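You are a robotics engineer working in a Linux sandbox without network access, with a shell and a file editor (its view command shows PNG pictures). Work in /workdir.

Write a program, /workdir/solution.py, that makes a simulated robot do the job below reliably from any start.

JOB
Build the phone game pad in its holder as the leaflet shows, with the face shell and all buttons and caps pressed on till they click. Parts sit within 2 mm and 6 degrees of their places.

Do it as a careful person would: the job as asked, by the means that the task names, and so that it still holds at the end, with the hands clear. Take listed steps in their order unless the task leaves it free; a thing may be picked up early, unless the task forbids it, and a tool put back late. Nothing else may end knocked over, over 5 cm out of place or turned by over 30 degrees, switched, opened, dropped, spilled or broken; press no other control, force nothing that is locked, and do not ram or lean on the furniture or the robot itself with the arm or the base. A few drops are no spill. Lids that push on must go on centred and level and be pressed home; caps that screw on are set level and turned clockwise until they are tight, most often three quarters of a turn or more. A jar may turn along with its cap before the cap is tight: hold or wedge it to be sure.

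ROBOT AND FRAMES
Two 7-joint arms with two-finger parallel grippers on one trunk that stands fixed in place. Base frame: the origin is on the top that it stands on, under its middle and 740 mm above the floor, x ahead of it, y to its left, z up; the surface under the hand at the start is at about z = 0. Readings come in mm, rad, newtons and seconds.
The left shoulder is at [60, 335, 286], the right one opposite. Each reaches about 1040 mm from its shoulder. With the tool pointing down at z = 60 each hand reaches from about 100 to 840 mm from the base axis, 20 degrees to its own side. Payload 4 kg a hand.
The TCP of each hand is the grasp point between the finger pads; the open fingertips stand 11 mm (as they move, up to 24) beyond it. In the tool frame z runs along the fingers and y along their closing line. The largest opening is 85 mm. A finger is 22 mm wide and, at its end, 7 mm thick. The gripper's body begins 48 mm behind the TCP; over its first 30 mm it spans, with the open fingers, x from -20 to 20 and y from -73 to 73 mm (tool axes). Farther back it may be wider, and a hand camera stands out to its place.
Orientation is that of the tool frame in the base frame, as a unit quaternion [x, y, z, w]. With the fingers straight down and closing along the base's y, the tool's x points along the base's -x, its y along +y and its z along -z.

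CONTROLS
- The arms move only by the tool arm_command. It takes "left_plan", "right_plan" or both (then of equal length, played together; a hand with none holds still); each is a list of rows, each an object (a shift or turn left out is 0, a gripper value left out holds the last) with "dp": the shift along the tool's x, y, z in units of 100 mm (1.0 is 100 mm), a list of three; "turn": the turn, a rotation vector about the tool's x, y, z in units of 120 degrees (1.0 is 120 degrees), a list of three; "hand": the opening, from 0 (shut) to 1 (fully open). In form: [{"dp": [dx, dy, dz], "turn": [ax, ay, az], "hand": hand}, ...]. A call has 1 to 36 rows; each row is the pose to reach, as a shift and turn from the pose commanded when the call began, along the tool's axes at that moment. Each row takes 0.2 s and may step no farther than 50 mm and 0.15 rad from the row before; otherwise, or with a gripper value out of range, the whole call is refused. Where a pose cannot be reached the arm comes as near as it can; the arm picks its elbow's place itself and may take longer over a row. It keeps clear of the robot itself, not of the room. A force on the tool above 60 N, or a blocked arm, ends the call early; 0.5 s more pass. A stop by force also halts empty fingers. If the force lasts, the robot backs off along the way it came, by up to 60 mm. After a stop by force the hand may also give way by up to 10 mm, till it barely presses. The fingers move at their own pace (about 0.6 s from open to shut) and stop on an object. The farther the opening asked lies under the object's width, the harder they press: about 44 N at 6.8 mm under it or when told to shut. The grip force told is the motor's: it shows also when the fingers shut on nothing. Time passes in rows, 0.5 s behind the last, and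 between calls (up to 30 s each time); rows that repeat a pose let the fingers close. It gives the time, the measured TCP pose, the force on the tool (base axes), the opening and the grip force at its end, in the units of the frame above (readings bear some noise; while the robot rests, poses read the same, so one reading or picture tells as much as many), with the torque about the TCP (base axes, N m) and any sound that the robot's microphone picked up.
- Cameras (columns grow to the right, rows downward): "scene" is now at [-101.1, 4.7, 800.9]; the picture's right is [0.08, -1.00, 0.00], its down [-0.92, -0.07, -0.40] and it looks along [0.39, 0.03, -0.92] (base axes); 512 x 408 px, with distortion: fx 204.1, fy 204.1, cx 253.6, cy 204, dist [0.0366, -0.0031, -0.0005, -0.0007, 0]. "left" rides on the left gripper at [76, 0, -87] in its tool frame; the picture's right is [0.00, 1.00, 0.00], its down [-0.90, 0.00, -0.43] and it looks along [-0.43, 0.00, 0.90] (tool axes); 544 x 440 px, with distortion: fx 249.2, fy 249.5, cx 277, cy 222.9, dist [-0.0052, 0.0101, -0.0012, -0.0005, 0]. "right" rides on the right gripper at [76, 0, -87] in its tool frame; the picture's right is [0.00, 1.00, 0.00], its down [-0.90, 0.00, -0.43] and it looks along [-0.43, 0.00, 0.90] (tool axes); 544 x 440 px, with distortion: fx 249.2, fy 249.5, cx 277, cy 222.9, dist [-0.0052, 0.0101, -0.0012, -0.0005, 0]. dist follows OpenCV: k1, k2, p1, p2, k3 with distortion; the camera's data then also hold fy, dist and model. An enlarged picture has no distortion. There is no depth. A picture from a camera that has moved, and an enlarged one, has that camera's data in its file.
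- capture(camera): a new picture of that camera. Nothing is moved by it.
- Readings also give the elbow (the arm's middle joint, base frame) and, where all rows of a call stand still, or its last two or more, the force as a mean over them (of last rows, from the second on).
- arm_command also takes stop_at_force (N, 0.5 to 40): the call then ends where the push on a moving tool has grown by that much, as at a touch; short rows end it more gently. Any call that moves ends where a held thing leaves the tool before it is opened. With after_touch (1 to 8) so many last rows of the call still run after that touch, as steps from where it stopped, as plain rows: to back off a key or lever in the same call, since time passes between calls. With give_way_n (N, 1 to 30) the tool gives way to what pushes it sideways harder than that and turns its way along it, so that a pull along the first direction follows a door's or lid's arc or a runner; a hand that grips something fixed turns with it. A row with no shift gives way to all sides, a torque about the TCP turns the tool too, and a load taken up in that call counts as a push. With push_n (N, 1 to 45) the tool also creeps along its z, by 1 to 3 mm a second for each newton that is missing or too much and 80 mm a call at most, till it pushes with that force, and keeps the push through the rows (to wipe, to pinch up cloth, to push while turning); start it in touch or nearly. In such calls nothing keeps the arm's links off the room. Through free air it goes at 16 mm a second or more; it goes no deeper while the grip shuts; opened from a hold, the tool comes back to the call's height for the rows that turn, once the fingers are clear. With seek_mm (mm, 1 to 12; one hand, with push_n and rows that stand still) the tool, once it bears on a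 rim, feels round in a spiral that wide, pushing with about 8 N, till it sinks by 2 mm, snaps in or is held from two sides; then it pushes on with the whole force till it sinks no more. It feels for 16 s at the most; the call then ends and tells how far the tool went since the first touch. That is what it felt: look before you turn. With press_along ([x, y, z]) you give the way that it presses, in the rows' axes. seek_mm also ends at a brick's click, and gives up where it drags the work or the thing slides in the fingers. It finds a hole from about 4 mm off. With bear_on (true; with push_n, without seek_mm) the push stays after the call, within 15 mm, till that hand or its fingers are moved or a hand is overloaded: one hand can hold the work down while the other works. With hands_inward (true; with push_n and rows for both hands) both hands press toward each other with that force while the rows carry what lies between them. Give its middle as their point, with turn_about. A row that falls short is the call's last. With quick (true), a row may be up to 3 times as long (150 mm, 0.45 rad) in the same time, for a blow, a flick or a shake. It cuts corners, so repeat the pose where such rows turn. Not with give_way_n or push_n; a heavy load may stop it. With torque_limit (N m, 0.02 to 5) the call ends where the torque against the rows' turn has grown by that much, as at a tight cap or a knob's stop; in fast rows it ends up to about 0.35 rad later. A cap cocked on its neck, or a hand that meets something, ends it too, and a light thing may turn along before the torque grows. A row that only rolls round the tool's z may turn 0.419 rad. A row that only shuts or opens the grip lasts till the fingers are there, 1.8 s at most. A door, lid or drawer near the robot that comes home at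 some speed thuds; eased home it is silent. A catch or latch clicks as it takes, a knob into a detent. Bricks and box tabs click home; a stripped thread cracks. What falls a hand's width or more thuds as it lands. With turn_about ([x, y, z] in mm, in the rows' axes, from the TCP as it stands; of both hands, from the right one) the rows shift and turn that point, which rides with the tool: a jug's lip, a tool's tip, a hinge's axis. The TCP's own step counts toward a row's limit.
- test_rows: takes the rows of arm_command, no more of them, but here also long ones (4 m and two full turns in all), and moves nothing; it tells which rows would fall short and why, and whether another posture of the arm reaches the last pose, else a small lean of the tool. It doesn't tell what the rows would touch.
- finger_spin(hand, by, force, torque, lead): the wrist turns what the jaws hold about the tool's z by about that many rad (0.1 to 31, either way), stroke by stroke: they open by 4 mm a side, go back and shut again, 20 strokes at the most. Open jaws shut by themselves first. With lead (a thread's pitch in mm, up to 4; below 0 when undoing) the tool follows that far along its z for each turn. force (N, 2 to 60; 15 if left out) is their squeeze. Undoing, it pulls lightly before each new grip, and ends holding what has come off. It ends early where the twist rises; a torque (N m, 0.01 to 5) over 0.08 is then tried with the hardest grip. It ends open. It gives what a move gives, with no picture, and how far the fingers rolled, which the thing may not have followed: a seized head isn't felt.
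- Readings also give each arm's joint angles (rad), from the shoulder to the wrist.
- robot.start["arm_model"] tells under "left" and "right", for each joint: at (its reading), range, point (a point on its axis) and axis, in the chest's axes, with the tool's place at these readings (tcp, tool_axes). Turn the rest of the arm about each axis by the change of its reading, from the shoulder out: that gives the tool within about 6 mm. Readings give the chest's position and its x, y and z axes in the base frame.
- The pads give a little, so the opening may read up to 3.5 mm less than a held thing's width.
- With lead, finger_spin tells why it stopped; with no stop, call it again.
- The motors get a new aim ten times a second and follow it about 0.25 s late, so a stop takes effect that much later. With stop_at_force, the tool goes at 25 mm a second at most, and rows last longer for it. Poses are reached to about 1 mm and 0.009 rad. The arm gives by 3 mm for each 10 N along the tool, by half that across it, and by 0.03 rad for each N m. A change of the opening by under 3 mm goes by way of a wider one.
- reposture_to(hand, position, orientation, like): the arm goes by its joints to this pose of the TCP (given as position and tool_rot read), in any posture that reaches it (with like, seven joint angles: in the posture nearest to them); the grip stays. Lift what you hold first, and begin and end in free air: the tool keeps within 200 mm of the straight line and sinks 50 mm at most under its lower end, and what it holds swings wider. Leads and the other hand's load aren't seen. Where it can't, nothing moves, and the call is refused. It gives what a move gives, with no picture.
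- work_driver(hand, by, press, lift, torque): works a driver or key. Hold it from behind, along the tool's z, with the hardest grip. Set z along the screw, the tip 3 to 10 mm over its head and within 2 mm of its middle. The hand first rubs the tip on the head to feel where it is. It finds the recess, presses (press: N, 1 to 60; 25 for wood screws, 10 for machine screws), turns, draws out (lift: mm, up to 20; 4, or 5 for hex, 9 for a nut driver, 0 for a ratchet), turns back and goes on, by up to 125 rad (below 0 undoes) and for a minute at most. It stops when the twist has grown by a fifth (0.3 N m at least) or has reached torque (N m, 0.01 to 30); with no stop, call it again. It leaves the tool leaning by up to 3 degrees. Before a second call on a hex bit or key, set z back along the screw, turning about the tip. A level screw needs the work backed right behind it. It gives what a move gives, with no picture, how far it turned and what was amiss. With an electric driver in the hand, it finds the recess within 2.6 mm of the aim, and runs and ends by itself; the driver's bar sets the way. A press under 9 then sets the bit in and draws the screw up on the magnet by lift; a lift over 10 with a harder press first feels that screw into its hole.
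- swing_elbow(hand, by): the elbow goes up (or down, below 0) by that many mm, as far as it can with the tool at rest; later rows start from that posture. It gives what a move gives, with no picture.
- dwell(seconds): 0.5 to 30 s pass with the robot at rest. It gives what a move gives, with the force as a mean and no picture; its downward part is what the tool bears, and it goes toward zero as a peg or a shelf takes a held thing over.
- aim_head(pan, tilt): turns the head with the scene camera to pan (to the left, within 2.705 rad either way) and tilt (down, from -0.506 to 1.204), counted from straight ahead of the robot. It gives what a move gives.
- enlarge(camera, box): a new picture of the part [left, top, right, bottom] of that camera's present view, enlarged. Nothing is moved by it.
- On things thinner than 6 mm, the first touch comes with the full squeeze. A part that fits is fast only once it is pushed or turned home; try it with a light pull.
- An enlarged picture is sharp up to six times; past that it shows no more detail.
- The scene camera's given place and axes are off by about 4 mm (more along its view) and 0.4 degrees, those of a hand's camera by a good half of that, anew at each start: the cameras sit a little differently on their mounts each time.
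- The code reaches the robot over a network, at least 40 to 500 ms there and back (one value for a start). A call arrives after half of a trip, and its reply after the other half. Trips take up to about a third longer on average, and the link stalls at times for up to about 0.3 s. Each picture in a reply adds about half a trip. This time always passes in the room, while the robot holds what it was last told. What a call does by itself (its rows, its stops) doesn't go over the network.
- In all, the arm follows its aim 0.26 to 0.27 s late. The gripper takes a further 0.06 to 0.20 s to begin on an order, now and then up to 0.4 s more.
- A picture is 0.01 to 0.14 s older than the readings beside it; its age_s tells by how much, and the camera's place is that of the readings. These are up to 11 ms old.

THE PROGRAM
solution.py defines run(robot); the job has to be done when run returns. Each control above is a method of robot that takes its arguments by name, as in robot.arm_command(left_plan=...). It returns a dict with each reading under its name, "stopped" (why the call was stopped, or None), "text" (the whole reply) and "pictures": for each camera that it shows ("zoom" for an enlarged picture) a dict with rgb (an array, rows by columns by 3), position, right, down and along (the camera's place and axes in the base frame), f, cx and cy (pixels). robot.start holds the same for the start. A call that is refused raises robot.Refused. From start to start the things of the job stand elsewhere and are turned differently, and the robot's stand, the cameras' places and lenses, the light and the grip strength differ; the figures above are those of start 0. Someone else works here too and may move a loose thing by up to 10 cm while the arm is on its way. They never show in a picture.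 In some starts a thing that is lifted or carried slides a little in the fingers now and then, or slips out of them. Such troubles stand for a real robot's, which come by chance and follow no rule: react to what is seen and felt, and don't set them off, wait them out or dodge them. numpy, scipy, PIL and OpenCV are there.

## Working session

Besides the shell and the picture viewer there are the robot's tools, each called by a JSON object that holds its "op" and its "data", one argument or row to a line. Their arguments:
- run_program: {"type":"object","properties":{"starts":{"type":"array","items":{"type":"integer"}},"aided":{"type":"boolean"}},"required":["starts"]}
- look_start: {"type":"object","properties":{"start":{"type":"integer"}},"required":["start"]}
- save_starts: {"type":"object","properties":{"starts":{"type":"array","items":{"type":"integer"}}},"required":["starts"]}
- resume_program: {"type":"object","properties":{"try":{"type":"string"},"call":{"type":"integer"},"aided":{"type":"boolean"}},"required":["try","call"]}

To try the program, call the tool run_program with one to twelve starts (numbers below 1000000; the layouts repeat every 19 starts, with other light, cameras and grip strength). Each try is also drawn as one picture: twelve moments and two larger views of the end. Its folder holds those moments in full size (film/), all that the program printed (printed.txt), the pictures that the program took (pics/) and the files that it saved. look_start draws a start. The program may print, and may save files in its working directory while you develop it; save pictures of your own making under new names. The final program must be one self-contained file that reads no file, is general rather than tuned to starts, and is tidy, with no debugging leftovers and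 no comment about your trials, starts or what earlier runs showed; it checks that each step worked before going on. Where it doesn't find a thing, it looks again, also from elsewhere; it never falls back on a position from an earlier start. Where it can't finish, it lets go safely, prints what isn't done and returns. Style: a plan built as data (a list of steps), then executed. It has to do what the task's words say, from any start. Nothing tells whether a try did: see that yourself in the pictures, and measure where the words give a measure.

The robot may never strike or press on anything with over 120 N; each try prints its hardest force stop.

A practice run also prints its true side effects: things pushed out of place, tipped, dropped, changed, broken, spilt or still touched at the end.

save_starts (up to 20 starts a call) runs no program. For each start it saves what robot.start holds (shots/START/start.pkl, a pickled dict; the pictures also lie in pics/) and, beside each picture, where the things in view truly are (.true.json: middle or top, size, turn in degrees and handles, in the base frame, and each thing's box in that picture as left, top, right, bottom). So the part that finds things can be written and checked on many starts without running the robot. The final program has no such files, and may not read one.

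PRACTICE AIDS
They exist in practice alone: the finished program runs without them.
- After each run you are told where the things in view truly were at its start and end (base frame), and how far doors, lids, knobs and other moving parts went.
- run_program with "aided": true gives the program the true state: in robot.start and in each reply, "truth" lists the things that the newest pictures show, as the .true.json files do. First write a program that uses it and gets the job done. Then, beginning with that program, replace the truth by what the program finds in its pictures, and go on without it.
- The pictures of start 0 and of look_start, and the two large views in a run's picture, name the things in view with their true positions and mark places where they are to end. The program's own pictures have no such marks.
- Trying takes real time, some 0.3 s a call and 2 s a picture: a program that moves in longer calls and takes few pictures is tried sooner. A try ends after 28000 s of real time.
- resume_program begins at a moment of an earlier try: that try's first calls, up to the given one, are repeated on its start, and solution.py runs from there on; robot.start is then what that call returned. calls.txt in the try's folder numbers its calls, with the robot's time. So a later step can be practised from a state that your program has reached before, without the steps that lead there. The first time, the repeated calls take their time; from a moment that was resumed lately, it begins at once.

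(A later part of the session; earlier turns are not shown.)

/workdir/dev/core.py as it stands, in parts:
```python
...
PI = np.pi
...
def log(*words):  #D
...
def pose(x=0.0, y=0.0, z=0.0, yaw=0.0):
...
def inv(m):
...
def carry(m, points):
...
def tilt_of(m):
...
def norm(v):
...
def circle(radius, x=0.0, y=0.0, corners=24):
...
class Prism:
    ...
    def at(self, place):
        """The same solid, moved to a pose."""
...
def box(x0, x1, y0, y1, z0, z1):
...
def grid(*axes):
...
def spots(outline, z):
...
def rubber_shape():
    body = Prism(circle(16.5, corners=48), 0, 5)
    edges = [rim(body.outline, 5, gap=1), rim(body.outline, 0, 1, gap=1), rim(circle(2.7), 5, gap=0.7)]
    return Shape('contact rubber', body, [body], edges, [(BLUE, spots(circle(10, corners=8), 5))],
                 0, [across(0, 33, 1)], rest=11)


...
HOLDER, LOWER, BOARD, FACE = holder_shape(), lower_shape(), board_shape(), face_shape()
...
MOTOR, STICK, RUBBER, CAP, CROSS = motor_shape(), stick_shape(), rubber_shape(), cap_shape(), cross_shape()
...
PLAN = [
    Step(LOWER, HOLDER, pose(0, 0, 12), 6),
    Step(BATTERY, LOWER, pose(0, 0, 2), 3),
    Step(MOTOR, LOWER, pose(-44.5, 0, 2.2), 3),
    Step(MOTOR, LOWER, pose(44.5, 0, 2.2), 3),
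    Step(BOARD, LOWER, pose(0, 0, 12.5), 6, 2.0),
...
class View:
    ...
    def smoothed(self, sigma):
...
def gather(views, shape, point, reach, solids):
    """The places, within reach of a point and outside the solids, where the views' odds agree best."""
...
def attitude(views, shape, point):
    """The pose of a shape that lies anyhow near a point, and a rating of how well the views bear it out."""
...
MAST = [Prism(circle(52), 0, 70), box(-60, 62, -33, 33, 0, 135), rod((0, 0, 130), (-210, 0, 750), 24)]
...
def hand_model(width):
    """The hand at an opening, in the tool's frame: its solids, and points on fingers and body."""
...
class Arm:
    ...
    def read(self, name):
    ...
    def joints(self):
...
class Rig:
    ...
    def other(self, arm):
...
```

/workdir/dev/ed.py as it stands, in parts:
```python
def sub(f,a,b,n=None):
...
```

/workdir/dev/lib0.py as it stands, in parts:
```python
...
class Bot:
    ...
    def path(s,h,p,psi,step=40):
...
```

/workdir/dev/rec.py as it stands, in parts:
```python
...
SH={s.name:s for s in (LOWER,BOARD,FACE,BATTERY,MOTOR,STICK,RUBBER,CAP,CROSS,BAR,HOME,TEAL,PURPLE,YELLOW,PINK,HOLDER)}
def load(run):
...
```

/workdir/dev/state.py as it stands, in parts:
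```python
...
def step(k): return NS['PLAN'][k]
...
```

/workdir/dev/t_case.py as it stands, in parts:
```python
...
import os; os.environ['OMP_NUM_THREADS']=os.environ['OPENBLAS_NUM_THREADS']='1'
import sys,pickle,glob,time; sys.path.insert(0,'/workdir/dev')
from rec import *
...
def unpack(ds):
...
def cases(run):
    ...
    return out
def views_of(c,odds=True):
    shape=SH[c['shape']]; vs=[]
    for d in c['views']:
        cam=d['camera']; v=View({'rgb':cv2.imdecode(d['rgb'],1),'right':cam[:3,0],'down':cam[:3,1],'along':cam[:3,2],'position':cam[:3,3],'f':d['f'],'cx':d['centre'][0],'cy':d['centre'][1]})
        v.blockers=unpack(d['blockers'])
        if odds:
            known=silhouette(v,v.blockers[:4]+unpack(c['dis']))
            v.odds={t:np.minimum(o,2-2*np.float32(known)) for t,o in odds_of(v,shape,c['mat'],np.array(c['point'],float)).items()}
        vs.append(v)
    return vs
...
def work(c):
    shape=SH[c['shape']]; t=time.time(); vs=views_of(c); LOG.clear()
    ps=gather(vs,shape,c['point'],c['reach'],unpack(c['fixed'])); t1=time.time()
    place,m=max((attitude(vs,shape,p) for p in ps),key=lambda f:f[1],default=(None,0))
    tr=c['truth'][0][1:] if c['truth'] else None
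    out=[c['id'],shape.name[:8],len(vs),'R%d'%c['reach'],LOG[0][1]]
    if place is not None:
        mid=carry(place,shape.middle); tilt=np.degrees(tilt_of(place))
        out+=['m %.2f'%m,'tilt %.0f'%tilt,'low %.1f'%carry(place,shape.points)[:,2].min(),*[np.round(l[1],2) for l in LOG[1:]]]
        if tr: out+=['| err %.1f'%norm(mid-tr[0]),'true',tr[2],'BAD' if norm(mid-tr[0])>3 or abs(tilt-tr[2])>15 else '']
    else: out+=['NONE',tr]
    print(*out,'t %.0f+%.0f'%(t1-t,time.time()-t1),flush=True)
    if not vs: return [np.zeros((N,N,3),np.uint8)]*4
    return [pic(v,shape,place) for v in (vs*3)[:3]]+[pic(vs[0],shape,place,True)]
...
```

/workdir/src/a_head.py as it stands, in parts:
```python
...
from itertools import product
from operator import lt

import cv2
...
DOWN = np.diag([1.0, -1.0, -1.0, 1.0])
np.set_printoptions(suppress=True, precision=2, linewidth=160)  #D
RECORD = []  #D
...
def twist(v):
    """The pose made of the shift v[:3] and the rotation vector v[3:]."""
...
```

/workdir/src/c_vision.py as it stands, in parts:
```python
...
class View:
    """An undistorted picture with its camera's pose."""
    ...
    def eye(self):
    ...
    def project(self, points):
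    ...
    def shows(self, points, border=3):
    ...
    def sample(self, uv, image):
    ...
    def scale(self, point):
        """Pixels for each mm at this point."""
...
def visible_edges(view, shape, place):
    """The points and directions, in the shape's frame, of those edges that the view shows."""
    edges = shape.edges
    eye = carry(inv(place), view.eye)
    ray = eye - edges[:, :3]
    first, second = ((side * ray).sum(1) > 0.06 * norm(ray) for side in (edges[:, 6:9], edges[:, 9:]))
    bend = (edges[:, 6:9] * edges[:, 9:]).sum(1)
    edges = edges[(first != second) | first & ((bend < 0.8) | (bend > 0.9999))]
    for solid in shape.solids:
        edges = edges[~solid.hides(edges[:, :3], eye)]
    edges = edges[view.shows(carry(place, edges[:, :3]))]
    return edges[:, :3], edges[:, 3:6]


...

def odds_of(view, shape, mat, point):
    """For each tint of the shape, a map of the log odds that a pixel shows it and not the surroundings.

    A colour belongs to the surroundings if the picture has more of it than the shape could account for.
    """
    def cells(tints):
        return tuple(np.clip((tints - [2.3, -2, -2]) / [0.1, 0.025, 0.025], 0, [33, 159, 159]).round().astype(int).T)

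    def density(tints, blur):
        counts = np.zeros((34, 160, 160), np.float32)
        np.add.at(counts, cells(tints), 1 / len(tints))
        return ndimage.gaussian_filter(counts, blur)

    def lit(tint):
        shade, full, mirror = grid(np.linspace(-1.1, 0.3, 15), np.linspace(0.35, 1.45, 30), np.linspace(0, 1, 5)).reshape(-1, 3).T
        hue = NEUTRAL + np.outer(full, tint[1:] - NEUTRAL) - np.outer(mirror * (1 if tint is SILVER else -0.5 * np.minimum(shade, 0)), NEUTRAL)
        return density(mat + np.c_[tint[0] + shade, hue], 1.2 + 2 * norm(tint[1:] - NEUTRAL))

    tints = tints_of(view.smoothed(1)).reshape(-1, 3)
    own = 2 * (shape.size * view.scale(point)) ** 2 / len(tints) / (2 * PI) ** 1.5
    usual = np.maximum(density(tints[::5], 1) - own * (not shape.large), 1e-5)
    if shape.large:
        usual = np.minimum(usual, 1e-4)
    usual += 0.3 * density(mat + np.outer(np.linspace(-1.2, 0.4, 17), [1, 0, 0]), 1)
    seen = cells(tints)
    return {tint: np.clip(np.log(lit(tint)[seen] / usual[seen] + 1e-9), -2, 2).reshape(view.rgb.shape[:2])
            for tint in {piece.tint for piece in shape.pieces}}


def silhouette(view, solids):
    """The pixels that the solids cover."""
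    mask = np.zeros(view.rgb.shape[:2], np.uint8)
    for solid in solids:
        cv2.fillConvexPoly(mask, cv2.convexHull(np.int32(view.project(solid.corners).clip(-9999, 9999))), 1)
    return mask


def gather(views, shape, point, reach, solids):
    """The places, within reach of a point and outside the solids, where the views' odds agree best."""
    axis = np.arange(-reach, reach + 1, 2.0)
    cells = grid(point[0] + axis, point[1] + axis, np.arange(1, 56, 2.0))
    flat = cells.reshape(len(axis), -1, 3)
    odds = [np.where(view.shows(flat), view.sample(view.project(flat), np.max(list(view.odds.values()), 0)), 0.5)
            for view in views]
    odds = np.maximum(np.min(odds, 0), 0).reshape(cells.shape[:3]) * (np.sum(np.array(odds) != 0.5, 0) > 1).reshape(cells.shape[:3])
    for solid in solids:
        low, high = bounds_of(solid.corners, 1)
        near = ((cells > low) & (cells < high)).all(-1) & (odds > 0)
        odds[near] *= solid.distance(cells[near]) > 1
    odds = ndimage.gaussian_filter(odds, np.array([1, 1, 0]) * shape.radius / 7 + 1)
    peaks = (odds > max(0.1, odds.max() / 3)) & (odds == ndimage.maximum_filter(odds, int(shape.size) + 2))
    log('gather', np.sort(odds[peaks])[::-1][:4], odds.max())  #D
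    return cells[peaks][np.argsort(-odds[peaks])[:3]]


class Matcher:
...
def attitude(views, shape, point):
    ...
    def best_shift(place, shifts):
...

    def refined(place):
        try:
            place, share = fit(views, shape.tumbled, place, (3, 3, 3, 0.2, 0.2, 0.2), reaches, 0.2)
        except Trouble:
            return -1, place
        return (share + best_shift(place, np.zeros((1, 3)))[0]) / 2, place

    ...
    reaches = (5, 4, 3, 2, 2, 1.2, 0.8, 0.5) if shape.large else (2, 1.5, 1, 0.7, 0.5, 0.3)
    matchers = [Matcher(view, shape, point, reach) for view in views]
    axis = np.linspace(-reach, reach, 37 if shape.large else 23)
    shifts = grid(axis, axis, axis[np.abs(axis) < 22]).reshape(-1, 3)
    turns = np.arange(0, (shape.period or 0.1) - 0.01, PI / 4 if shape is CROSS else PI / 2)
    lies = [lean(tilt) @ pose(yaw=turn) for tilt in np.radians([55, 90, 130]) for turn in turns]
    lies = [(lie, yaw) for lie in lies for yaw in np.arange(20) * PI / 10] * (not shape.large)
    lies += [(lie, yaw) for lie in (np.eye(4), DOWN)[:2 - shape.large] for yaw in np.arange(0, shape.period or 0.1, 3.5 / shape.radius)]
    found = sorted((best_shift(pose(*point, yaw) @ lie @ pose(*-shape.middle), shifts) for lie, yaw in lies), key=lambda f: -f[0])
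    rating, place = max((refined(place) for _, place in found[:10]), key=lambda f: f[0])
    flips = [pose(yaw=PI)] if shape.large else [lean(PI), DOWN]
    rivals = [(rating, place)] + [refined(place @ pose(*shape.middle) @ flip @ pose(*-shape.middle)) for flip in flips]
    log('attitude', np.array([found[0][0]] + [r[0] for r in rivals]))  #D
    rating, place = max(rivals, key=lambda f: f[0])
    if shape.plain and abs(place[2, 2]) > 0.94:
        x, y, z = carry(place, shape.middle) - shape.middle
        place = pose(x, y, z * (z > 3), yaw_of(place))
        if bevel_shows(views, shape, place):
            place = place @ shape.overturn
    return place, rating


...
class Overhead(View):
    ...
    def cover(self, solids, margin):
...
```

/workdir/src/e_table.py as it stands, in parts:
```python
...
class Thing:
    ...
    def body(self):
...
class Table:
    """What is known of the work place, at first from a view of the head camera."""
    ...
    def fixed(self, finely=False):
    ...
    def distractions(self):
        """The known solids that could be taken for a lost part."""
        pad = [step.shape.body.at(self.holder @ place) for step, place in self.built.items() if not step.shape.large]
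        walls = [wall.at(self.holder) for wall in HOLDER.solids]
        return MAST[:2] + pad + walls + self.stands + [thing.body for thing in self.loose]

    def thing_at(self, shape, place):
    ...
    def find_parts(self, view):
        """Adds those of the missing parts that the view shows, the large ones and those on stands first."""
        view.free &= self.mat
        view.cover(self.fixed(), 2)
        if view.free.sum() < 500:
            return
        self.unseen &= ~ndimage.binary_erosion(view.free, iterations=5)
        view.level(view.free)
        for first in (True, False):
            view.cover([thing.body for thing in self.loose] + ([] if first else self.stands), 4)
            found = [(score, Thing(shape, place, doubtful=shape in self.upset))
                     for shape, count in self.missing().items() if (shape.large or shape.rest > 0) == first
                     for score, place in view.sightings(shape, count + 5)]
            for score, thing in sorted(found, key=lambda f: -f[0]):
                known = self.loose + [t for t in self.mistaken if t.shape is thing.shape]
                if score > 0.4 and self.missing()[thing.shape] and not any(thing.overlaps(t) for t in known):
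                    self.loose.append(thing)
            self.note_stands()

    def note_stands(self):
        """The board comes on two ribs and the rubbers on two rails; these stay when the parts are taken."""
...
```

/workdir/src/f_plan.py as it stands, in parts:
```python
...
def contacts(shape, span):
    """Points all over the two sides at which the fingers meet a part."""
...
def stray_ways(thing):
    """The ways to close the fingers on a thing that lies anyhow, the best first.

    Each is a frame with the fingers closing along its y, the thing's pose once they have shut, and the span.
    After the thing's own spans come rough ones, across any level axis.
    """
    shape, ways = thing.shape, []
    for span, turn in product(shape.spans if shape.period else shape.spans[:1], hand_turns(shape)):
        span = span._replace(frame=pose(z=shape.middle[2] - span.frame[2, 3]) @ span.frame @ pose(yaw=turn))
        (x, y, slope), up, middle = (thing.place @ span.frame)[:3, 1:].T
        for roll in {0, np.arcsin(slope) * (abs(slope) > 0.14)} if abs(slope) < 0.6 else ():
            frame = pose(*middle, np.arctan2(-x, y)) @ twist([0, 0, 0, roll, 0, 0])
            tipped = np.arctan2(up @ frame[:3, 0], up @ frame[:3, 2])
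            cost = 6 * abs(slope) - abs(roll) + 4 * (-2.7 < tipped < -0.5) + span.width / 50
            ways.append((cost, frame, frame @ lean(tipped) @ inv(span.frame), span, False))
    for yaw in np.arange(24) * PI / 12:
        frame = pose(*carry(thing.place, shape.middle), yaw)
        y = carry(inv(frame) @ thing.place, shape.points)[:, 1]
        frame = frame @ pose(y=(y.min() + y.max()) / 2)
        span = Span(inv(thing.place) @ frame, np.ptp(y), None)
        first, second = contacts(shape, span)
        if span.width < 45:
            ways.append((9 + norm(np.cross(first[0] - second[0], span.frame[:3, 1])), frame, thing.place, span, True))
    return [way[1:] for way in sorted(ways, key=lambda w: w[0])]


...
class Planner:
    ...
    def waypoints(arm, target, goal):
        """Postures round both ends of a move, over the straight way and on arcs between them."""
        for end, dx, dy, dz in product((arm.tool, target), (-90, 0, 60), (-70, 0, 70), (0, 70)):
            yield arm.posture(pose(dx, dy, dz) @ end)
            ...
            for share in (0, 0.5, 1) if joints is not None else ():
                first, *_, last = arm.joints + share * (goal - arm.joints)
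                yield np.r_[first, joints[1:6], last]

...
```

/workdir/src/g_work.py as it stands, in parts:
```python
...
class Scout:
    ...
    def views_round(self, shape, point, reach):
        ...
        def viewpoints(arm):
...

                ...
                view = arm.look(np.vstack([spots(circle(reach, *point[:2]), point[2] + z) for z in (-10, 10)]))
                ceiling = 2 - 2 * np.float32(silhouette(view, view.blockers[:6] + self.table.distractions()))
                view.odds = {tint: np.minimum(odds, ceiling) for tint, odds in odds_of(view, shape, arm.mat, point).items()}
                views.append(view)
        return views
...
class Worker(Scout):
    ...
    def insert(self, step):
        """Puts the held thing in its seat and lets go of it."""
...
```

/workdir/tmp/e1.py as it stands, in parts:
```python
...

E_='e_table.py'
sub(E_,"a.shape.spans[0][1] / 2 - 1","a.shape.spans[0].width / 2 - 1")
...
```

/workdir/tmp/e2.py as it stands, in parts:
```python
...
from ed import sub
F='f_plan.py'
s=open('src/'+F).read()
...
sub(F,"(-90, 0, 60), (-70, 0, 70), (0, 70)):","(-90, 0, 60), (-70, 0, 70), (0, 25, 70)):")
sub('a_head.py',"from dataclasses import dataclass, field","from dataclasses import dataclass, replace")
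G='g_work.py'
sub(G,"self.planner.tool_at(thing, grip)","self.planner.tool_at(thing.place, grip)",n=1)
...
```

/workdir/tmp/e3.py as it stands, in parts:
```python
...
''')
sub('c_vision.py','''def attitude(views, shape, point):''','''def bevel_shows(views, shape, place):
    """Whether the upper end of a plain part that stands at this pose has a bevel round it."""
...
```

```bash
cd /workdir; python3 - <<'E'
import sys; sys.path.insert(0,'/workdir/dev')
from ed import sub
V='c_vision.py'
sub(V,'''def odds_of(view, shape, mat, point):
    """For each tint of the shape, a map of the log odds that a pixel shows it and not the surroundings.

    A colour belongs to the surroundings if the picture has more of it than the shape could account for.
    """''','''def odds_of(view, shape, mat, point, known):
    """For each tint of the shape, a map of the log odds that a pixel shows it and not the surroundings.

    A colour belongs to the surroundings if the picture, without the known things, has more of it than
    the shape could account for. The odds are 0 where a known thing has the shape's colours.
    """''')
sub(V,'''    own = 2 * (shape.size * view.scale(point)) ** 2 / len(tints) / (2 * PI) ** 1.5
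    usual = np.maximum(density(tints[::5], 1) - own * (not shape.large), 1e-5)
''','''    rest = tints[known.ravel() == 0]
    own = 2 * (shape.size * view.scale(point)) ** 2 / len(rest) / (2 * PI) ** 1.5
    usual = np.maximum(density(rest[::5], 1) - own * (not shape.large), 1e-5)
''')
sub(V,'''    return {tint: np.clip(np.log(lit(tint)[seen] / usual[seen] + 1e-9), -2, 2).reshape(view.rgb.shape[:2])
            for tint in {piece.tint for piece in shape.pieces}}


def silhouette(view, solids):
    """The pixels that the solids cover."""
    mask = np.zeros(view.rgb.shape[:2], np.uint8)
    for solid in solids:
        cv2.fillConvexPoly(mask, cv2.convexHull(np.int32(view.project(solid.corners).clip(-9999, 9999))), 1)
    return mask
''','''    odds = {tint: np.clip(np.log(lit(tint)[seen] / usual[seen] + 1e-9), -2, 2).reshape(known.shape)
            for tint in {piece.tint for piece in shape.pieces}}
    for plane in odds.values():
        alike = np.bincount(known[plane > 0], minlength=256) > 0.3 * np.bincount(known.ravel(), minlength=256)
        plane[(known > 0) & alike[known] & (plane > 0)] = 0
    return odds


def painted(view, solids):
    """A map that shows solids, given with their numbers, from the lowest to the highest."""
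    numbers = np.zeros(view.rgb.shape[:2], np.uint8)
    for number, solid in sorted(solids, key=lambda s: s[1].bounds[1][2]):
        cv2.fillConvexPoly(numbers, cv2.convexHull(np.int32(view.project(solid.corners).clip(-9999, 9999))), number)
    return numbers
''')
sub(V,'''    odds = [np.where(view.shows(flat), view.sample(view.project(flat), np.max(list(view.odds.values()), 0)), 0.5)
            for view in views]
    odds = np.maximum(np.min(odds, 0), 0).reshape(cells.shape[:3]) * (np.sum(np.array(odds) != 0.5, 0) > 1).reshape(cells.shape[:3])
''','''    odds = np.array([view.shows(flat) * view.sample(view.project(flat), np.max(list(view.odds.values()), 0)) for view in views])
    odds = (np.where(odds == 0, 0.7, odds).min(0).clip(0) * ((odds != 0).sum(0) > 1)).reshape(cells.shape[:3])
''')
sub('e_table.py','''        """The known solids that could be taken for a lost part."""
        pad = [step.shape.body.at(self.holder @ place) for step, place in self.built.items() if not step.shape.large]
        walls = [wall.at(self.holder) for wall in HOLDER.solids]
        return MAST[:2] + pad + walls + self.stands + [thing.body for thing in self.loose]
''','''        """The known solids that could be taken for a lost part, numbered from 1, and with 0 those that may hide them."""
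        pad = [Thing(step.shape, self.holder @ place) for step, place in self.built.items()]
        solids = [thing.body for thing in self.loose + [thing for thing in pad if not thing.shape.large]]
        solids += MAST[:2] + self.stands + [wall.at(self.holder) for wall in HOLDER.solids]
        return [*enumerate(solids, 1)] + [(0, s.at(thing.place)) for thing in pad if thing.shape.large for s in thing.shape.floor]
''')
sub('g_work.py','''                ceiling = 2 - 2 * np.float32(silhouette(view, view.blockers[:6] + self.table.distractions()))
                view.odds = {tint: np.minimum(odds, ceiling) for tint, odds in odds_of(view, shape, arm.mat, point).items()}
''','''                known = painted(view, self.table.distractions() + [*enumerate(view.blockers[:6], 200)])
                view.odds = odds_of(view, shape, arm.mat, point, known)
''')
s=open('dev/t_case.py').read()
a=s.index('def views_of'); b=s.index('N=170')
s=s[:a]+'''def table_of(c):
    T=Table.__new__(Table); T.holder=c['holder']; T.tall=MAST; T.built={PLAN[k]:p for k,p in c['built']}; T.loose=[Thing(SH[n],p) for n,p in c['loose']]
    T.rests={}; T.note_stands()
    for d in c['stands']:
        k=d['corners']; mid=k.mean(0); yaw=np.arctan2(*(k[1]-k[0])[1::-1]); big=norm(k[1]-k[0])>125
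        if big: T.rests[BOARD]=[s.at(pose(*mid[:2],11,yaw)) for s in [box(-65,65,-25,25,-11,-8)]+[box(x-3,x+3,-23,23,-8,0) for x in (-36,36)]]
        else: T.rests[RUBBER]=[s.at(pose(*mid[:2],0,yaw)) for s in [box(-56,56,-18,18,0,3)]+[box(-53,53,y-3,y+3,3,11) for y in (-10,10)]]
    return T
def views_of(c,odds=True):
    shape=SH[c['shape']]; vs=[]
    for d in c['views']:
        cam=d['camera']; v=View({'rgb':cv2.imdecode(d['rgb'],1),'right':cam[:3,0],'down':cam[:3,1],'along':cam[:3,2],'position':cam[:3,3],'f':d['f'],'cx':d['centre'][0],'cy':d['centre'][1]})
        old='blockers' in d
        v.blockers=unpack(d['blockers']) if old else [s.at(d['tool']) for s in hand_model(round(d['width'])).solids]
        if odds:
            known=painted(v,([*enumerate(unpack(c['dis']),1)] if old else table_of(c).distractions())+[*enumerate(v.blockers[:4 if old else 6],200)])
            v.odds=odds_of(v,shape,c['mat'],np.array(c['point'],float),known)
        vs.append(v)
    return vs
'''+s[b:]
s=s.replace("unpack(c['fixed'])","unpack(c['fixed']) if 'fixed' in c else table_of(c).fixed(True)").replace("tr=c['truth'][0][1:] if c['truth'] else None","tr=c['truth'][0][1:] if c['truth'] else None\n    if tr and len(tr)==2: tr=(tr[0],0,tr[1])")
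open('dev/t_case.py','w').write(s)
E
./build.sh; time python3 dev/t_case.py 019 -w 2>&1 | cut -c1-190
```

```text
019_27:2 rumble m 3 R125 [0.97] m 0.82 tilt 1 low -0.3 [0.81 0.82 0.6  0.47] | err 0.6 true 0.0  t 3+4
019_27:0 rumble m 3 R125 [0.95] m 0.84 tilt 1 low -0.8 [0.8  0.84 0.59 0.53] | err 0.8 true 0.0  t 3+4
019_27:4 circuit  3 R125 [0.31] m 0.85 tilt 16 low -0.8 [0.69 0.85 0.67] | err 3.2 true 16.0 BAD t 3+2
019_36:0 lower sh 3 R125 [1.6  1.59] m 0.90 tilt 1 low -0.1 [1.14 0.9  0.9 ] [0.85 0.68 0.65] | err 3.4 true 0.0 BAD t 2+5
019_36:2 circuit  3 R125 [0.36] m 0.76 tilt 2 low 12.0 [0.69 0.76 0.6 ] | err 2.2 true 2.0  t 3+3
019_40:0 lower sh 3 R125 [1.88] m 0.90 tilt 0 low 17.3 [1.08 0.9  0.88] | err 3.3 true 0.0 BAD t 2+3
019_40:5 rumble m 3 R125 [0.96] m 0.75 tilt 4 low 13.3 [0.81 0.75 0.6  0.48] | err 0.7 true 0.0  t 4+5
019_40:3 rumble m 3 R125 [0.93 0.38] m 0.80 tilt 2 low -0.3 [0.73 0.8  0.57 0.5 ] [0.36 0.45 0.39 0.35] | err 0.6 true 0.0  t 3+9
019_40:8 circuit  3 R125 [0.37] m 0.80 tilt 7 low 25.4 [0.68 0.8  0.59] | err 1.5 true 6.0  t 3+3
019_40:11 circuit  3 R125 [0.59] m 0.89 tilt 13 low -0.4 [0.77 0.89 0.71] | err 3.2 true 13.0 BAD t 3+2
019_43:0 battery 3 R125 [1.66] m 1.06 tilt 0 low 0.3 [1.16 1.06 0.98 0.98] | err 0.5 true 0.0  t 3+4
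019_43:4 rumble m 3 R125 [1.] m 0.82 tilt 89 low -0.2 [0.72 0.82 0.51 0.38] | err 0.8 true 90.0  t 3+5
019_43:7 stick mo 3 R125 [0.82 0.32] m 0.85 tilt 1 low 0.2 [0.8  0.85 0.56 0.56] [0.32 0.42 0.32 0.33] | err 0.9 true 0.0  t 3+3
019_43:9 shoulder 3 R125 [0.57] m 0.86 tilt 89 low 38.9 [0.88 0.86 0.85 0.85] t 3+2
019_44:3 battery 3 R125 [1.3] m 0.79 tilt 172 low -0.8 [0.93 0.79 0.79 0.67] | err 4.9 true 27.0 BAD t 3+3
019_44:0 lower sh 3 R125 [1.61 0.96] m 0.93 tilt 0 low 0.7 [1.08 0.93 0.93] [0.69 0.57 0.54] | err 3.1 true 0.0 BAD t 2+7
019_44:6 battery 3 R125 [1.66] m 1.00 tilt 8 low 13.9 [1.15 1.   0.9  0.89] | err 0.5 true 8.0  t 3+3
019_44:9 circuit  3 R125 [0.36] m 0.77 tilt 7 low 24.9 [0.69 0.77 0.57] | err 3.0 true 7.0  t 3+2
019_44:12 circuit  3 R125 [0.32] m 0.70 tilt 7 low 24.0 [0.64 0.7  0.55] | err 2.9 true 6.0  t 3+2
019_44:16 circuit  3 R125 [0.56] m 0.90 tilt 0 low 0.3 [0.79 0.9  0.7 ] | err 1.8 true 0.0  t 3+2
019_45:2 contact  3 R125 [1.55] m 1.03 tilt 14 low 25.9 [1.21 1.03 1.03 1.02] | err 0.6 true 12.0  t 3+2
019_45:0 battery 3 R125 [1.66] m 1.04 tilt 0 low 0.5 [1.12 1.04 0.94 0.95] | err 0.6 true 0.0  t 3+4
019_45:6 contact  3 R125 [] NONE (array([118., -63.,   3.]), 0, 180.0) t 3+0
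019_45:8 contact  3 R125 [1.89] m 1.15 tilt 1 low -0.5 [1.37 1.15 1.15 1.15] | err 1.4 true 0.0  t 3+1
019_45:15 contact  3 R125 [1.83] m 1.15 tilt 1 low -0.5 [1.35 1.15 1.15 1.15] | err 1.4 true 180.0 BAD t 3+2
019_45:19 face she 3 R125 [1.03] m 0.97 tilt 21 low -0.5 [0.87 0.97 0.57] | err 0.7 true 21.0  t 3+3
019_45:24 purple b 3 R125 [1.26] m 0.96 tilt 180 low 0.0 [0.96 0.96 0.9  0.91] 0.63 | err 0.7 true 0.0 BAD t 3+1
019_45:26 teal but 3 R125 [1.51] m 0.96 tilt 89 low 0.3 [1.08 0.96 0.92 0.94] | err 98.6 true 0.0 BAD t 3+1
019_50:0 rumble m 3 R125 [0.8  0.27] m 0.55 tilt 171 low 13.2 [0.58 0.55 0.5  0.37] [0.24 0.43 0.31 0.29] | err 4.5 true 89.0 BAD t 3+9
019_50:2 rumble m 3 R110 [0.74 0.25] m 0.52 tilt 131 low 10.7 [0.52 0.52 0.48 0.39] [0.24 0.36 0.25 0.26] | err 2.3 true 89.0 BAD t 3+11
019_51:3 rumble m 3 R125 [1.14] m 0.80 tilt 19 low 13.9 [0.78 0.8  0.65 0.54] | err 0.7 true 23.0  t 4+5
019_51:0 rumble m 3 R125 [0.54 0.26 0.23 0.23] m 0.75 tilt 90 low -0.5 [0.66 0.75 0.56 0.43] [0.27 0.37 0.26 0.25] [0.33 0.4  0.31 0.32] | err 0.7 true 90.0  t 4+15
019_51:11 stick mo 3 R125 [1.06 0.82 0.74] m 0.85 tilt 0 low -0.6 [0.64 0.64 0.37 0.37] [0.83 0.82 0.6  0.59] [0.8  0.85 0.55 0.52] | err 130.7 true 0.0 BAD t 4+5
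019_51:13 shoulder 3 R125 [1.45] m 1.04 tilt 84 low -0.6 [1.2  1.04 1.   1.01] | err 0.4 true 90.0  t 3+2
019_53:2 contact  3 R125 [1.9] m 1.13 tilt 1 low -0.7 [1.35 1.13 1.13 1.13] | err 1.1 true 0.0  t 3+1
019_53:0 battery 3 R125 [0.72 0.7  0.68 0.64] m 0.73 tilt 119 low 10.0 [0.74 0.73 0.66 0.65] [0.76 0.61 0.52 0.53] [0.64 0.55 0.48 0.46] | err 141.1 true 0.0 BAD t 3+11
019_53:4 face she 3 R125 [1.43 0.99] m 0.98 tilt 0 low -0.1 [0.99 0.98 0.62] [0.71 0.44 0.42] | err 0.6 true 0.0  t 4+6
019_53:8 directio 3 R125 [1.21] m 0.87 tilt 178 low 0.0 [0.85 0.87 0.59 0.58] | err 0.8 true 180.0  t 4+3
019_53:10 directio 3 R125 [0.38] m 0.70 tilt 59 low 0.1 [0.57 0.7  0.37 0.37] | err 1.1 true 58.0  t 4+3
019_58:2 contact  3 R125 [1.92] m 1.07 tilt 1 low -0.4 [1.36 1.07 1.07 1.07] | err 1.1 true 180.0 BAD t 4+1
019_58:0 rumble m 3 R125 [1.05 0.92] m 0.76 tilt 2 low -0.2 [0.77 0.73 0.58 0.53] [0.74 0.76 0.63 0.49] | err 80.4 true 0.0 BAD t 4+10
019_66:0 rumble m 3 R125 [0.97 0.34] m 0.79 tilt 88 low 16.8 [0.82 0.79 0.59 0.45] [0.27 0.38 0.3  0.31] | err 1.4 true 90.0  t 3+11
019_73:0 battery 3 R125 [1.67] m 0.99 tilt 0 low -0.2 [1.14 0.99 0.88 0.92] | err 1.0 true 0.0  t 4+5
real	2m44.182s
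user	4m45.501s
sys	0m15.607s
```

```bash
cd /workdir; python3 dev/t_case.py 019 44:3 45:6 45:26 53:0 50:0 50:1 44:4 53:1 45:24 45:25 2>&1 | cut -c1-190
```

```text
019_44:4 battery 3 R38 [1.5] m 0.72 tilt 9 low 1.5 [0.99 0.72 0.68 0.69] | err 2.7 true 27.0 BAD t 1+4
019_44:3 battery 3 R125 [1.3] m 0.79 tilt 172 low -0.8 [0.93 0.79 0.79 0.67] | err 4.9 true 27.0 BAD t 4+4
019_45:6 contact  3 R125 [] NONE (array([118., -63.,   3.]), 0, 180.0) t 4+0
019_45:25 purple b 3 R19 [1.22] m 0.86 tilt 0 low 0.0 [0.95 0.86 0.79 0.79] 0.19 | err 0.6 true 0.0  t 0+1
019_45:24 purple b 3 R125 [1.26] m 0.96 tilt 180 low 0.0 [0.96 0.96 0.9  0.91] 0.63 | err 0.7 true 0.0 BAD t 4+1
019_45:26 teal but 3 R125 [1.51] m 0.96 tilt 89 low 0.3 [1.08 0.96 0.92 0.94] | err 98.6 true 0.0 BAD t 3+1
019_50:1 rumble m 3 R27 [0.9] m 0.52 tilt 175 low 10.0 [0.64 0.52 0.33 0.29] | err 9.6 true 89.0 BAD t 1+6
019_50:0 rumble m 3 R125 [0.8  0.27] m 0.55 tilt 171 low 13.2 [0.58 0.55 0.5  0.37] [0.24 0.43 0.31 0.29] | err 4.5 true 89.0 BAD t 3+11
019_53:1 battery 3 R38 [1.66] m 0.89 tilt 0 low 0.7 [1.13 0.89 0.84 0.84] | err 0.6 true 0.0  t 1+4
019_53:0 battery 3 R125 [0.72 0.7  0.68 0.64] m 0.73 tilt 119 low 10.0 [0.74 0.73 0.66 0.65] [0.76 0.61 0.52 0.53] [0.64 0.55 0.48 0.46] | err 141.1 true 0.0 BAD t 4+11
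```

View /workdir/tmp/rec.png

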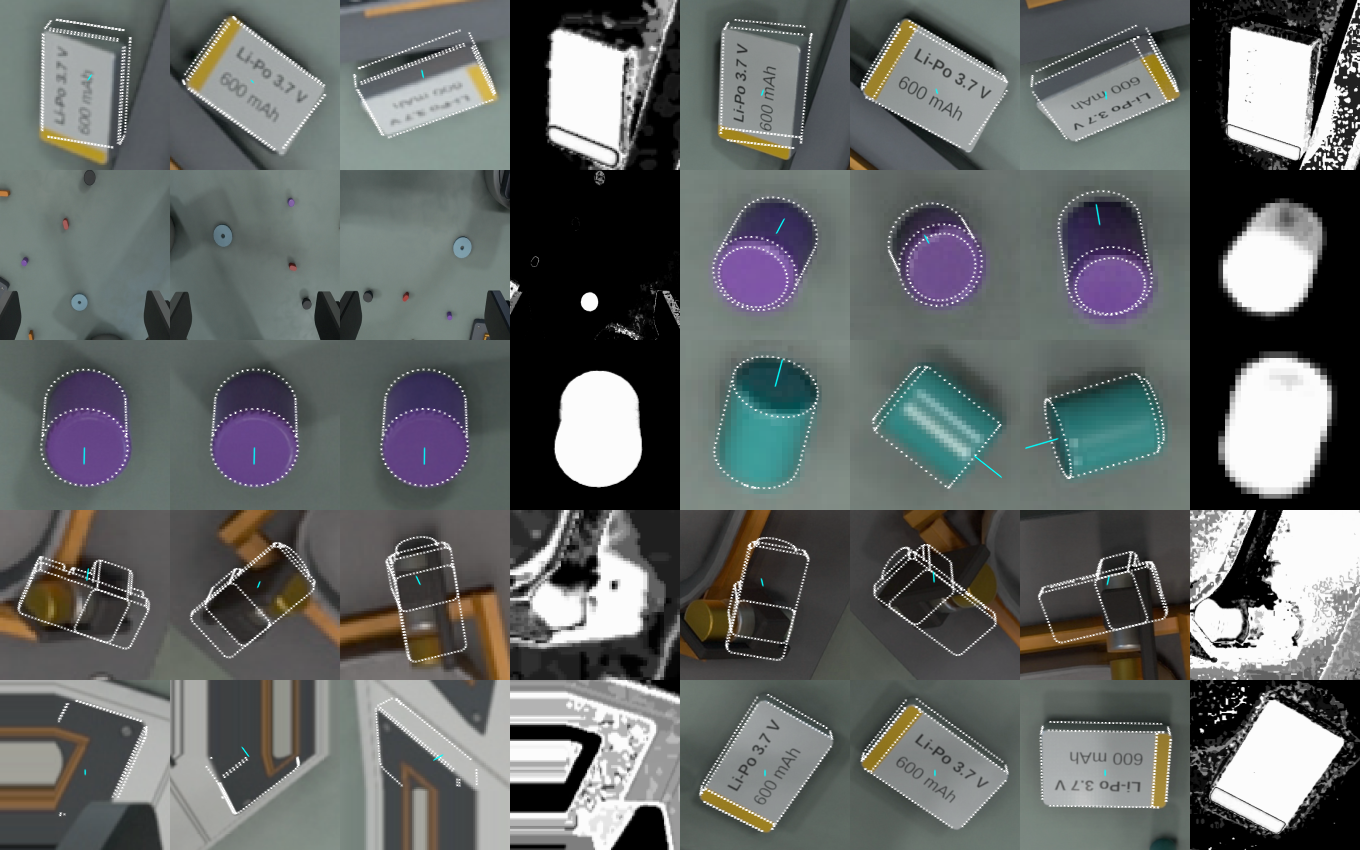

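```bash
cd /workdir; python3 - <<'E'
import sys; sys.path.insert(0,'/workdir/dev')
from ed import sub
V='c_vision.py'
sub(V,'''    def refined(place):
''','''    def turned(place, turn):
        return place @ pose(*shape.middle) @ turn @ pose(*-shape.middle)

    def climbed(rating, place):
        for angle in np.array([0.4, 0.3, 0.2, 0.12]) / (1 + 2 * shape.large):
            turns = [twist([0, 0, 0, *axis]) for axis in angle * np.r_[np.eye(3), -np.eye(3)]]
            rating, place = max([(rating, place)] + [best_shift(turned(place, turn), shifts / 2) for turn in turns], key=first)
        return rating, place

    def refined(place):
''')
sub(V,'''for lie, yaw in lies), key=lambda f: -f[0])
    rating, place = max((refined(place) for _, place in found[:10]), key=lambda f: f[0])
''','''for lie, yaw in lies), key=first)
    found = sorted((climbed(*f) for f in found[-12:]), key=first)
    rating, place = max((refined(place) for _, place in found[-7:]), key=first)
''')
sub(V,"refined(place @ pose(*shape.middle) @ flip @ pose(*-shape.middle))","refined(turned(place, flip))")
sub(V,"[found[0][0]]","[found[-1][0]]")
sub(V,"max(rivals, key=lambda f: f[0])","max(rivals, key=first)")
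sub('a_head.py',"from operator import lt\n","from operator import itemgetter, lt\n")
sub('a_head.py',"np.set_printoptions","first = itemgetter(0)\nnp.set_printoptions")
sub('e_table.py',"solids += MAST[:2] + self.stands","solids += MAST[:2] + self.tall[-1:] + self.stands")
sub('e_table.py','''        for first in (True, False):
            view.cover([thing.body for thing in self.loose] + ([] if first else self.stands), 4)''','''        for early in (True, False):
            view.cover([thing.body for thing in self.loose] + ([] if early else self.stands), 4)''')
sub('e_table.py',"shape.rest > 0) == first","shape.rest > 0) == early")
sub(V,'''    first, second = ((side * ray).sum(1) > 0.06 * norm(ray) for side in (edges[:, 6:9], edges[:, 9:]))''','''    one, other = ((side * ray).sum(1) > 0.06 * norm(ray) for side in (edges[:, 6:9], edges[:, 9:]))''')
sub(V,"edges[(first != second) | first & (","edges[(one != other) | one & (")
sub('f_plan.py',"first, second = contacts(shape, span)","one, other = contacts(shape, span)")
sub('f_plan.py',"np.cross(first[0] - second[0],","np.cross(one[0] - other[0],")
sub('f_plan.py','''                first, *_, last = arm.joints + share * (goal - arm.joints)
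                yield np.r_[first, joints[1:6], last]''','''                shoulder, *_, wrist = arm.joints + share * (goal - arm.joints)
                yield np.r_[shoulder, joints[1:6], wrist]''')
s=open('dev/t_case.py').read().replace("T.tall=MAST;","T.tall=MAST+[box(900,910,0,1,0,1)];"); open('dev/t_case.py','w').write(s)
E
grep -n '\bfirst\b' src/*.py | grep -v 'key=first' | grep -v '"""' | cut -c1-140; ./build.sh; time python3 dev/t_case.py 019 2>&1 | cut -c1-150 | sort > tmp/close1.txt; grep -c . tmp/close1.txt; cat tmp/close1.txt | awk '{print}' | sed 's/  */ /g' | grep -E 'BAD|NONE|m 0.[0-6]' | cut -c1-150
```

```text
src/a_head.py:25:first = itemgetter(0)
src/b_parts.py:29:    patches: list                 # tints, each with points that have it; the main one first
src/b_parts.py:31:    spans: list = None            # the best first
src/z_dev.py:9:            worker, first = state.load(globals(), robot)
src/z_dev.py:13:            worker, first = Worker(Rig(robot)), 0
src/z_dev.py:15:        if 'experiment' in globals() and experiment(worker, first):
85
019_36:1 lower sh 3 R84 [1.57] m 0.92 tilt 1 low 0.1 [1.13 0.92 0.91] | err 3.3 true 0.0 BAD t 2+7
019_40:1 lower sh 3 R84 [1.82] m 0.91 tilt 0 low 17.6 [1.08 0.91 0.9 ] | err 3.0 true 0.0 BAD t 2+10
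019_40:2 lower sh 3 R84 [1.6] m 0.93 tilt 0 low 0.2 [1.17 0.93 0.93] | err 3.5 true 0.0 BAD t 1+7
019_40:9 circuit 3 R82 [0.32] m 0.68 tilt 7 low 25.1 [0.71 0.68 0.54] | err 1.8 true 6.0 t 2+7
019_43:1 battery 3 R38 [1.64] m 0.80 tilt 178 low 1.0 [1.13 0.8 0.68 0.8 ] | err 1.3 true 0.0 BAD t 1+7
019_43:3 battery 3 R38 [1.64] m 0.83 tilt 179 low 1.5 [1.16 0.83 0.73 0.83] | err 1.6 true 0.0 BAD t 1+8
019_43:6 rumble m 3 R27 [0.77] m 0.69 tilt 3 low -0.1 [0.8 0.69 0.53 0.4 ] | err 0.5 true 0.0 t 1+11
019_44:1 lower sh 3 R84 [1.56] m 0.93 tilt 0 low 0.1 [1.11 0.93 0.92] | err 3.4 true 0.0 BAD t 2+8
019_44:14 circuit 3 R82 [0.3] m 0.74 tilt 6 low 23.9 [0.71 0.74 0.53] | err 3.0 true 6.0 BAD t 2+6
019_44:2 lower sh 3 R84 [1.57] m 0.94 tilt 0 low 0.4 [1.12 0.94 0.93] | err 3.4 true 0.0 BAD t 1+7
019_45:10 contact 3 R30 [1.65] m 0.97 tilt 1 low -0.5 [1.35 0.97 0.97 0.97] | err 1.2 true 180.0 BAD t 1+4
019_45:27 teal but 3 R19 [1.38] m 0.83 tilt 88 low 0.4 [1.07 0.83 0.73 0.74] | err 98.5 true 0.0 BAD t 0+3
019_45:28 teal but 3 R19 [1.49] m 0.92 tilt 88 low 0.3 [1.09 0.92 0.82 0.83] | err 208.6 true 0.0 BAD t 0+3
019_45:29 teal but 3 R19 [1.34] m 0.95 tilt 0 low 0.0 [1.07 0.95 0.88 0.88] 0.21 | err 144.8 true 0.0 BAD t 0+2
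019_45:9 contact 3 R30 [1.21] m 1.00 tilt 180 low -0.5 [1.27 1. 0.99 0.99] | err 1.2 true 0.0 BAD t 0+4
019_50:1 rumble m 3 R27 [0.9] m 0.54 tilt 171 low 7.6 [0.7 0.54 0.32 0.34] | err 11.6 true 89.0 BAD t 1+9
019_50:3 rumble m 3 R27 [0.9 0.52 0.44] m 0.51 tilt 177 low 4.0 [0.69 0.51 0.34 0.35] [0.54 0.45 0.27 0.28] [0.43 0.4 0.33 0.31] | err 20.3 true 89.
019_51:1 rumble m 3 R27 [0.64] m 0.69 tilt 91 low -0.0 [0.81 0.69 0.49 0.41] | err 0.4 true 90.0 t 1+9
019_51:6 contact 3 R30 [0.56] m 0.80 tilt 149 low 2.2 [0.79 0.8 0.8 0.8 ] | err 0.5 true 29.0 BAD t 0+3
019_53:11 directio 3 R30 [0.43] m 0.67 tilt 58 low 0.1 [0.69 0.67 0.32 0.33] | err 1.1 true 58.0 t 0+7
019_53:12 directio 3 R27 [0.41] m 0.66 tilt 58 low 0.4 [0.66 0.66 0.35 0.35] | err 1.2 true 58.0 t 0+6
019_53:3 contact 3 R30 [1.69] m 0.93 tilt 179 low -0.7 [1.33 0.93 0.92 0.92] | err 1.0 true 0.0 BAD t 0+3
019_66:1 rumble m 3 R27 [1.21] m 0.59 tilt 174 low 12.3 [0.8 0.59 0.44 0.43] | err 13.7 true 90.0 BAD t 1+8
019_66:2 rumble m 3 R27 [1.16] m 0.60 tilt 173 low 12.5 [0.81 0.6 0.4 0.42] | err 14.1 true 90.0 BAD t 1+8
019_66:3 rumble m 3 R27 [1.14] m 0.64 tilt 167 low 12.7 [0.86 0.64 0.45 0.43] | err 14.0 true 90.0 BAD t 1+8
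019_73:1 battery 3 R38 [1.66] m 0.86 tilt 179 low 1.3 [1.17 0.86 0.85 0.75] | err 1.7 true 0.0 BAD t 1+5
real	5m13.369s
user	9m29.613s
sys	0m3.658s
```

```bash
cd /workdir; cat > tmp/t_rub.py <<'E'
import sys; sys.path.insert(0,'/workdir/dev')
from t_case import *
C=[c for r in ('016','017','019') for c in cases(r) if c['shape']=='contact rubber' and c['reach']<100]
def work(c):
    shape=RUBBER; vs=views_of(c)
    ps=gather(vs,shape,c['point'],c['reach'],[])
    if not len(ps): return None
    place,m=attitude(vs,shape,ps[0])
    if place[2,2]<0: place=place@shape.overturn
    return c['id'],c['truth'][0][-1] if c['truth'] else None,place,vs
from multiprocessing import Pool
R=[r for r in Pool(2).map(work,C,1) if r]
for r in R:
    for v in r[3]: v.odds=None
pickle.dump(R,open('tmp/rub.pkl','wb'))
ims=[]
for id,t,place,vs in R:
    print(id,t,np.degrees(tilt_of(place)).round())
    for v in (vs*3)[:3]:
        g=grid(np.linspace(-6,6,110),np.linspace(-6,6,110)); p=carry(place,np.dstack([g,np.full(g.shape[:2],5)]))
        im=v.sample(v.project(p),v.rgb).astype(float); im=np.uint8(np.clip(im*150/im[:10].mean(),0,255)); cv2.putText(im,'%s'%t,(2,12),0,.4,(255,255,0)); ims.append(im)
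ims+=[ims[0]*0]*(-len(ims)%12); cv2.imwrite('tmp/rec.png',np.vstack([np.hstack(ims[i:i+12]) for i in range(0,len(ims),12)])[...,::-1])
E
python3 tmp/t_rub.py | tr '\n' ';'
```

```text
017_25:15 0 1.0;019_45:3 12.0 13.0;019_45:4 0.0 0.0;019_45:5 180.0 1.0;019_45:7 180.0 1.0;019_45:9 0.0 0.0;019_45:10 180.0 1.0;019_45:11 180.0 1.0;019_45:12 180.0 0.0;019_45:13 180.0 1.0;019_45:14 180.0 2.0;019_45:16 180.0 0.0;019_45:17 90.0 89.0;019_45:18 180.0 0.0;019_51:6 29.0 31.0;019_51:7 90.0 90.0;019_51:8 180.0 1.0;019_51:9 90.0 89.0;019_51:10 0.0 0.0;019_53:3 0.0 1.0;019_58:3 180.0 0.0;
```

View /workdir/tmp/rec.png

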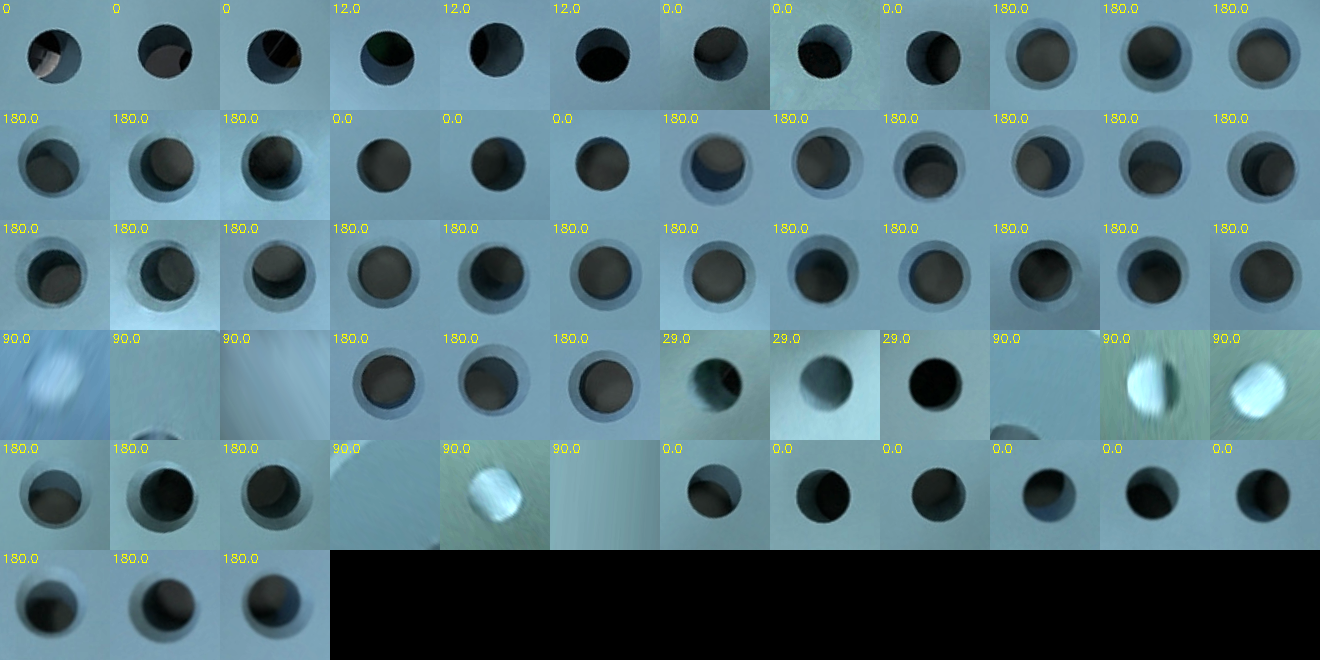

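```bash
cd /workdir; cat > tmp/t_rub2.py <<'E'
import sys; sys.path.insert(0,'/workdir/dev')
from t_case import *
def ring(view,place,z):
    radii=np.arange(3.4,5.9,0.125)
    pts=np.array([spots(circle(r,corners=36),z) for r in radii])
    g=np.log(view.sample(view.project(carry(place,pts)),view.smoothed(0.8))+10)
    step=norm(g[4:]-g[:-4])
    return np.median(step[1:6].max(0)), np.median(step[-5:].max(0))
for id,t,place,vs in pickle.load(open('tmp/rub.pkl','rb')):
    out=[]
    for v in vs:
        eye=carry(inv(place),v.eye); f=eye[2]/norm(eye)
        out.append('%.2f: %.3f %.3f'%(f,*ring(v,place,5*(f>0))))
    print(id,t,' | '.join(out))
E
python3 tmp/t_rub2.py
```

```text
017_25:15 0 0.87: 0.014 0.014 | 0.87: 0.017 0.009 | 0.86: 0.010 0.008
019_45:3 12.0 0.89: 0.023 0.015 | 0.72: 0.020 0.012 | 0.90: 0.013 0.011
019_45:4 0.0 0.89: 0.027 0.021 | 0.88: 0.025 0.027 | 0.89: 0.029 0.023
019_45:5 180.0 0.98: 0.323 0.009 | 0.92: 0.379 0.012 | 0.98: 0.391 0.011
019_45:7 180.0 0.90: 0.292 0.016 | 0.95: 0.365 0.017 | 0.95: 0.418 0.021
019_45:9 0.0 0.99: 0.012 0.012 | 0.90: 0.017 0.010 | 0.99: 0.016 0.011
019_45:10 180.0 0.88: 0.259 0.007 | 0.91: 0.314 0.010 | 0.90: 0.397 0.008
019_45:11 180.0 0.88: 0.274 0.010 | 0.86: 0.340 0.010 | 0.89: 0.454 0.013
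019_45:12 180.0 0.88: 0.314 0.019 | 0.89: 0.333 0.023 | 0.90: 0.359 0.018
019_45:13 180.0 0.99: 0.410 0.012 | 0.86: 0.367 0.009 | 0.99: 0.387 0.012
019_45:14 180.0 1.00: 0.221 0.015 | 0.87: 0.322 0.011 | 0.98: 0.363 0.010
019_45:16 180.0 0.99: 0.425 0.019 | 0.90: 0.326 0.011 | 0.99: 0.370 0.012
019_45:17 90.0 0.19: 0.046 0.020 | -0.46: 0.234 0.020 | -0.05: 0.015 0.021
019_45:18 180.0 0.99: 0.334 0.010 | 0.89: 0.192 0.011 | 0.99: 0.408 0.012
019_51:6 29.0 0.72: 0.024 0.024 | 0.58: 0.024 0.018 | 0.99: 0.017 0.016
019_51:7 90.0 -0.45: 0.303 0.017 | 0.21: 0.062 0.018 | 0.31: 0.029 0.025
019_51:8 180.0 0.90: 0.366 0.011 | 0.89: 0.360 0.012 | 0.90: 0.410 0.014
019_51:9 90.0 -0.38: 0.248 0.015 | 0.44: 0.035 0.022 | -0.02: 0.032 0.029
019_51:10 0.0 0.90: 0.018 0.013 | 0.89: 0.015 0.012 | 0.90: 0.018 0.016
019_53:3 0.0 0.90: 0.024 0.019 | 0.90: 0.021 0.014 | 0.90: 0.017 0.013
019_58:3 180.0 0.90: 0.136 0.012 | 0.90: 0.321 0.012 | 0.90: 0.336 0.011
```

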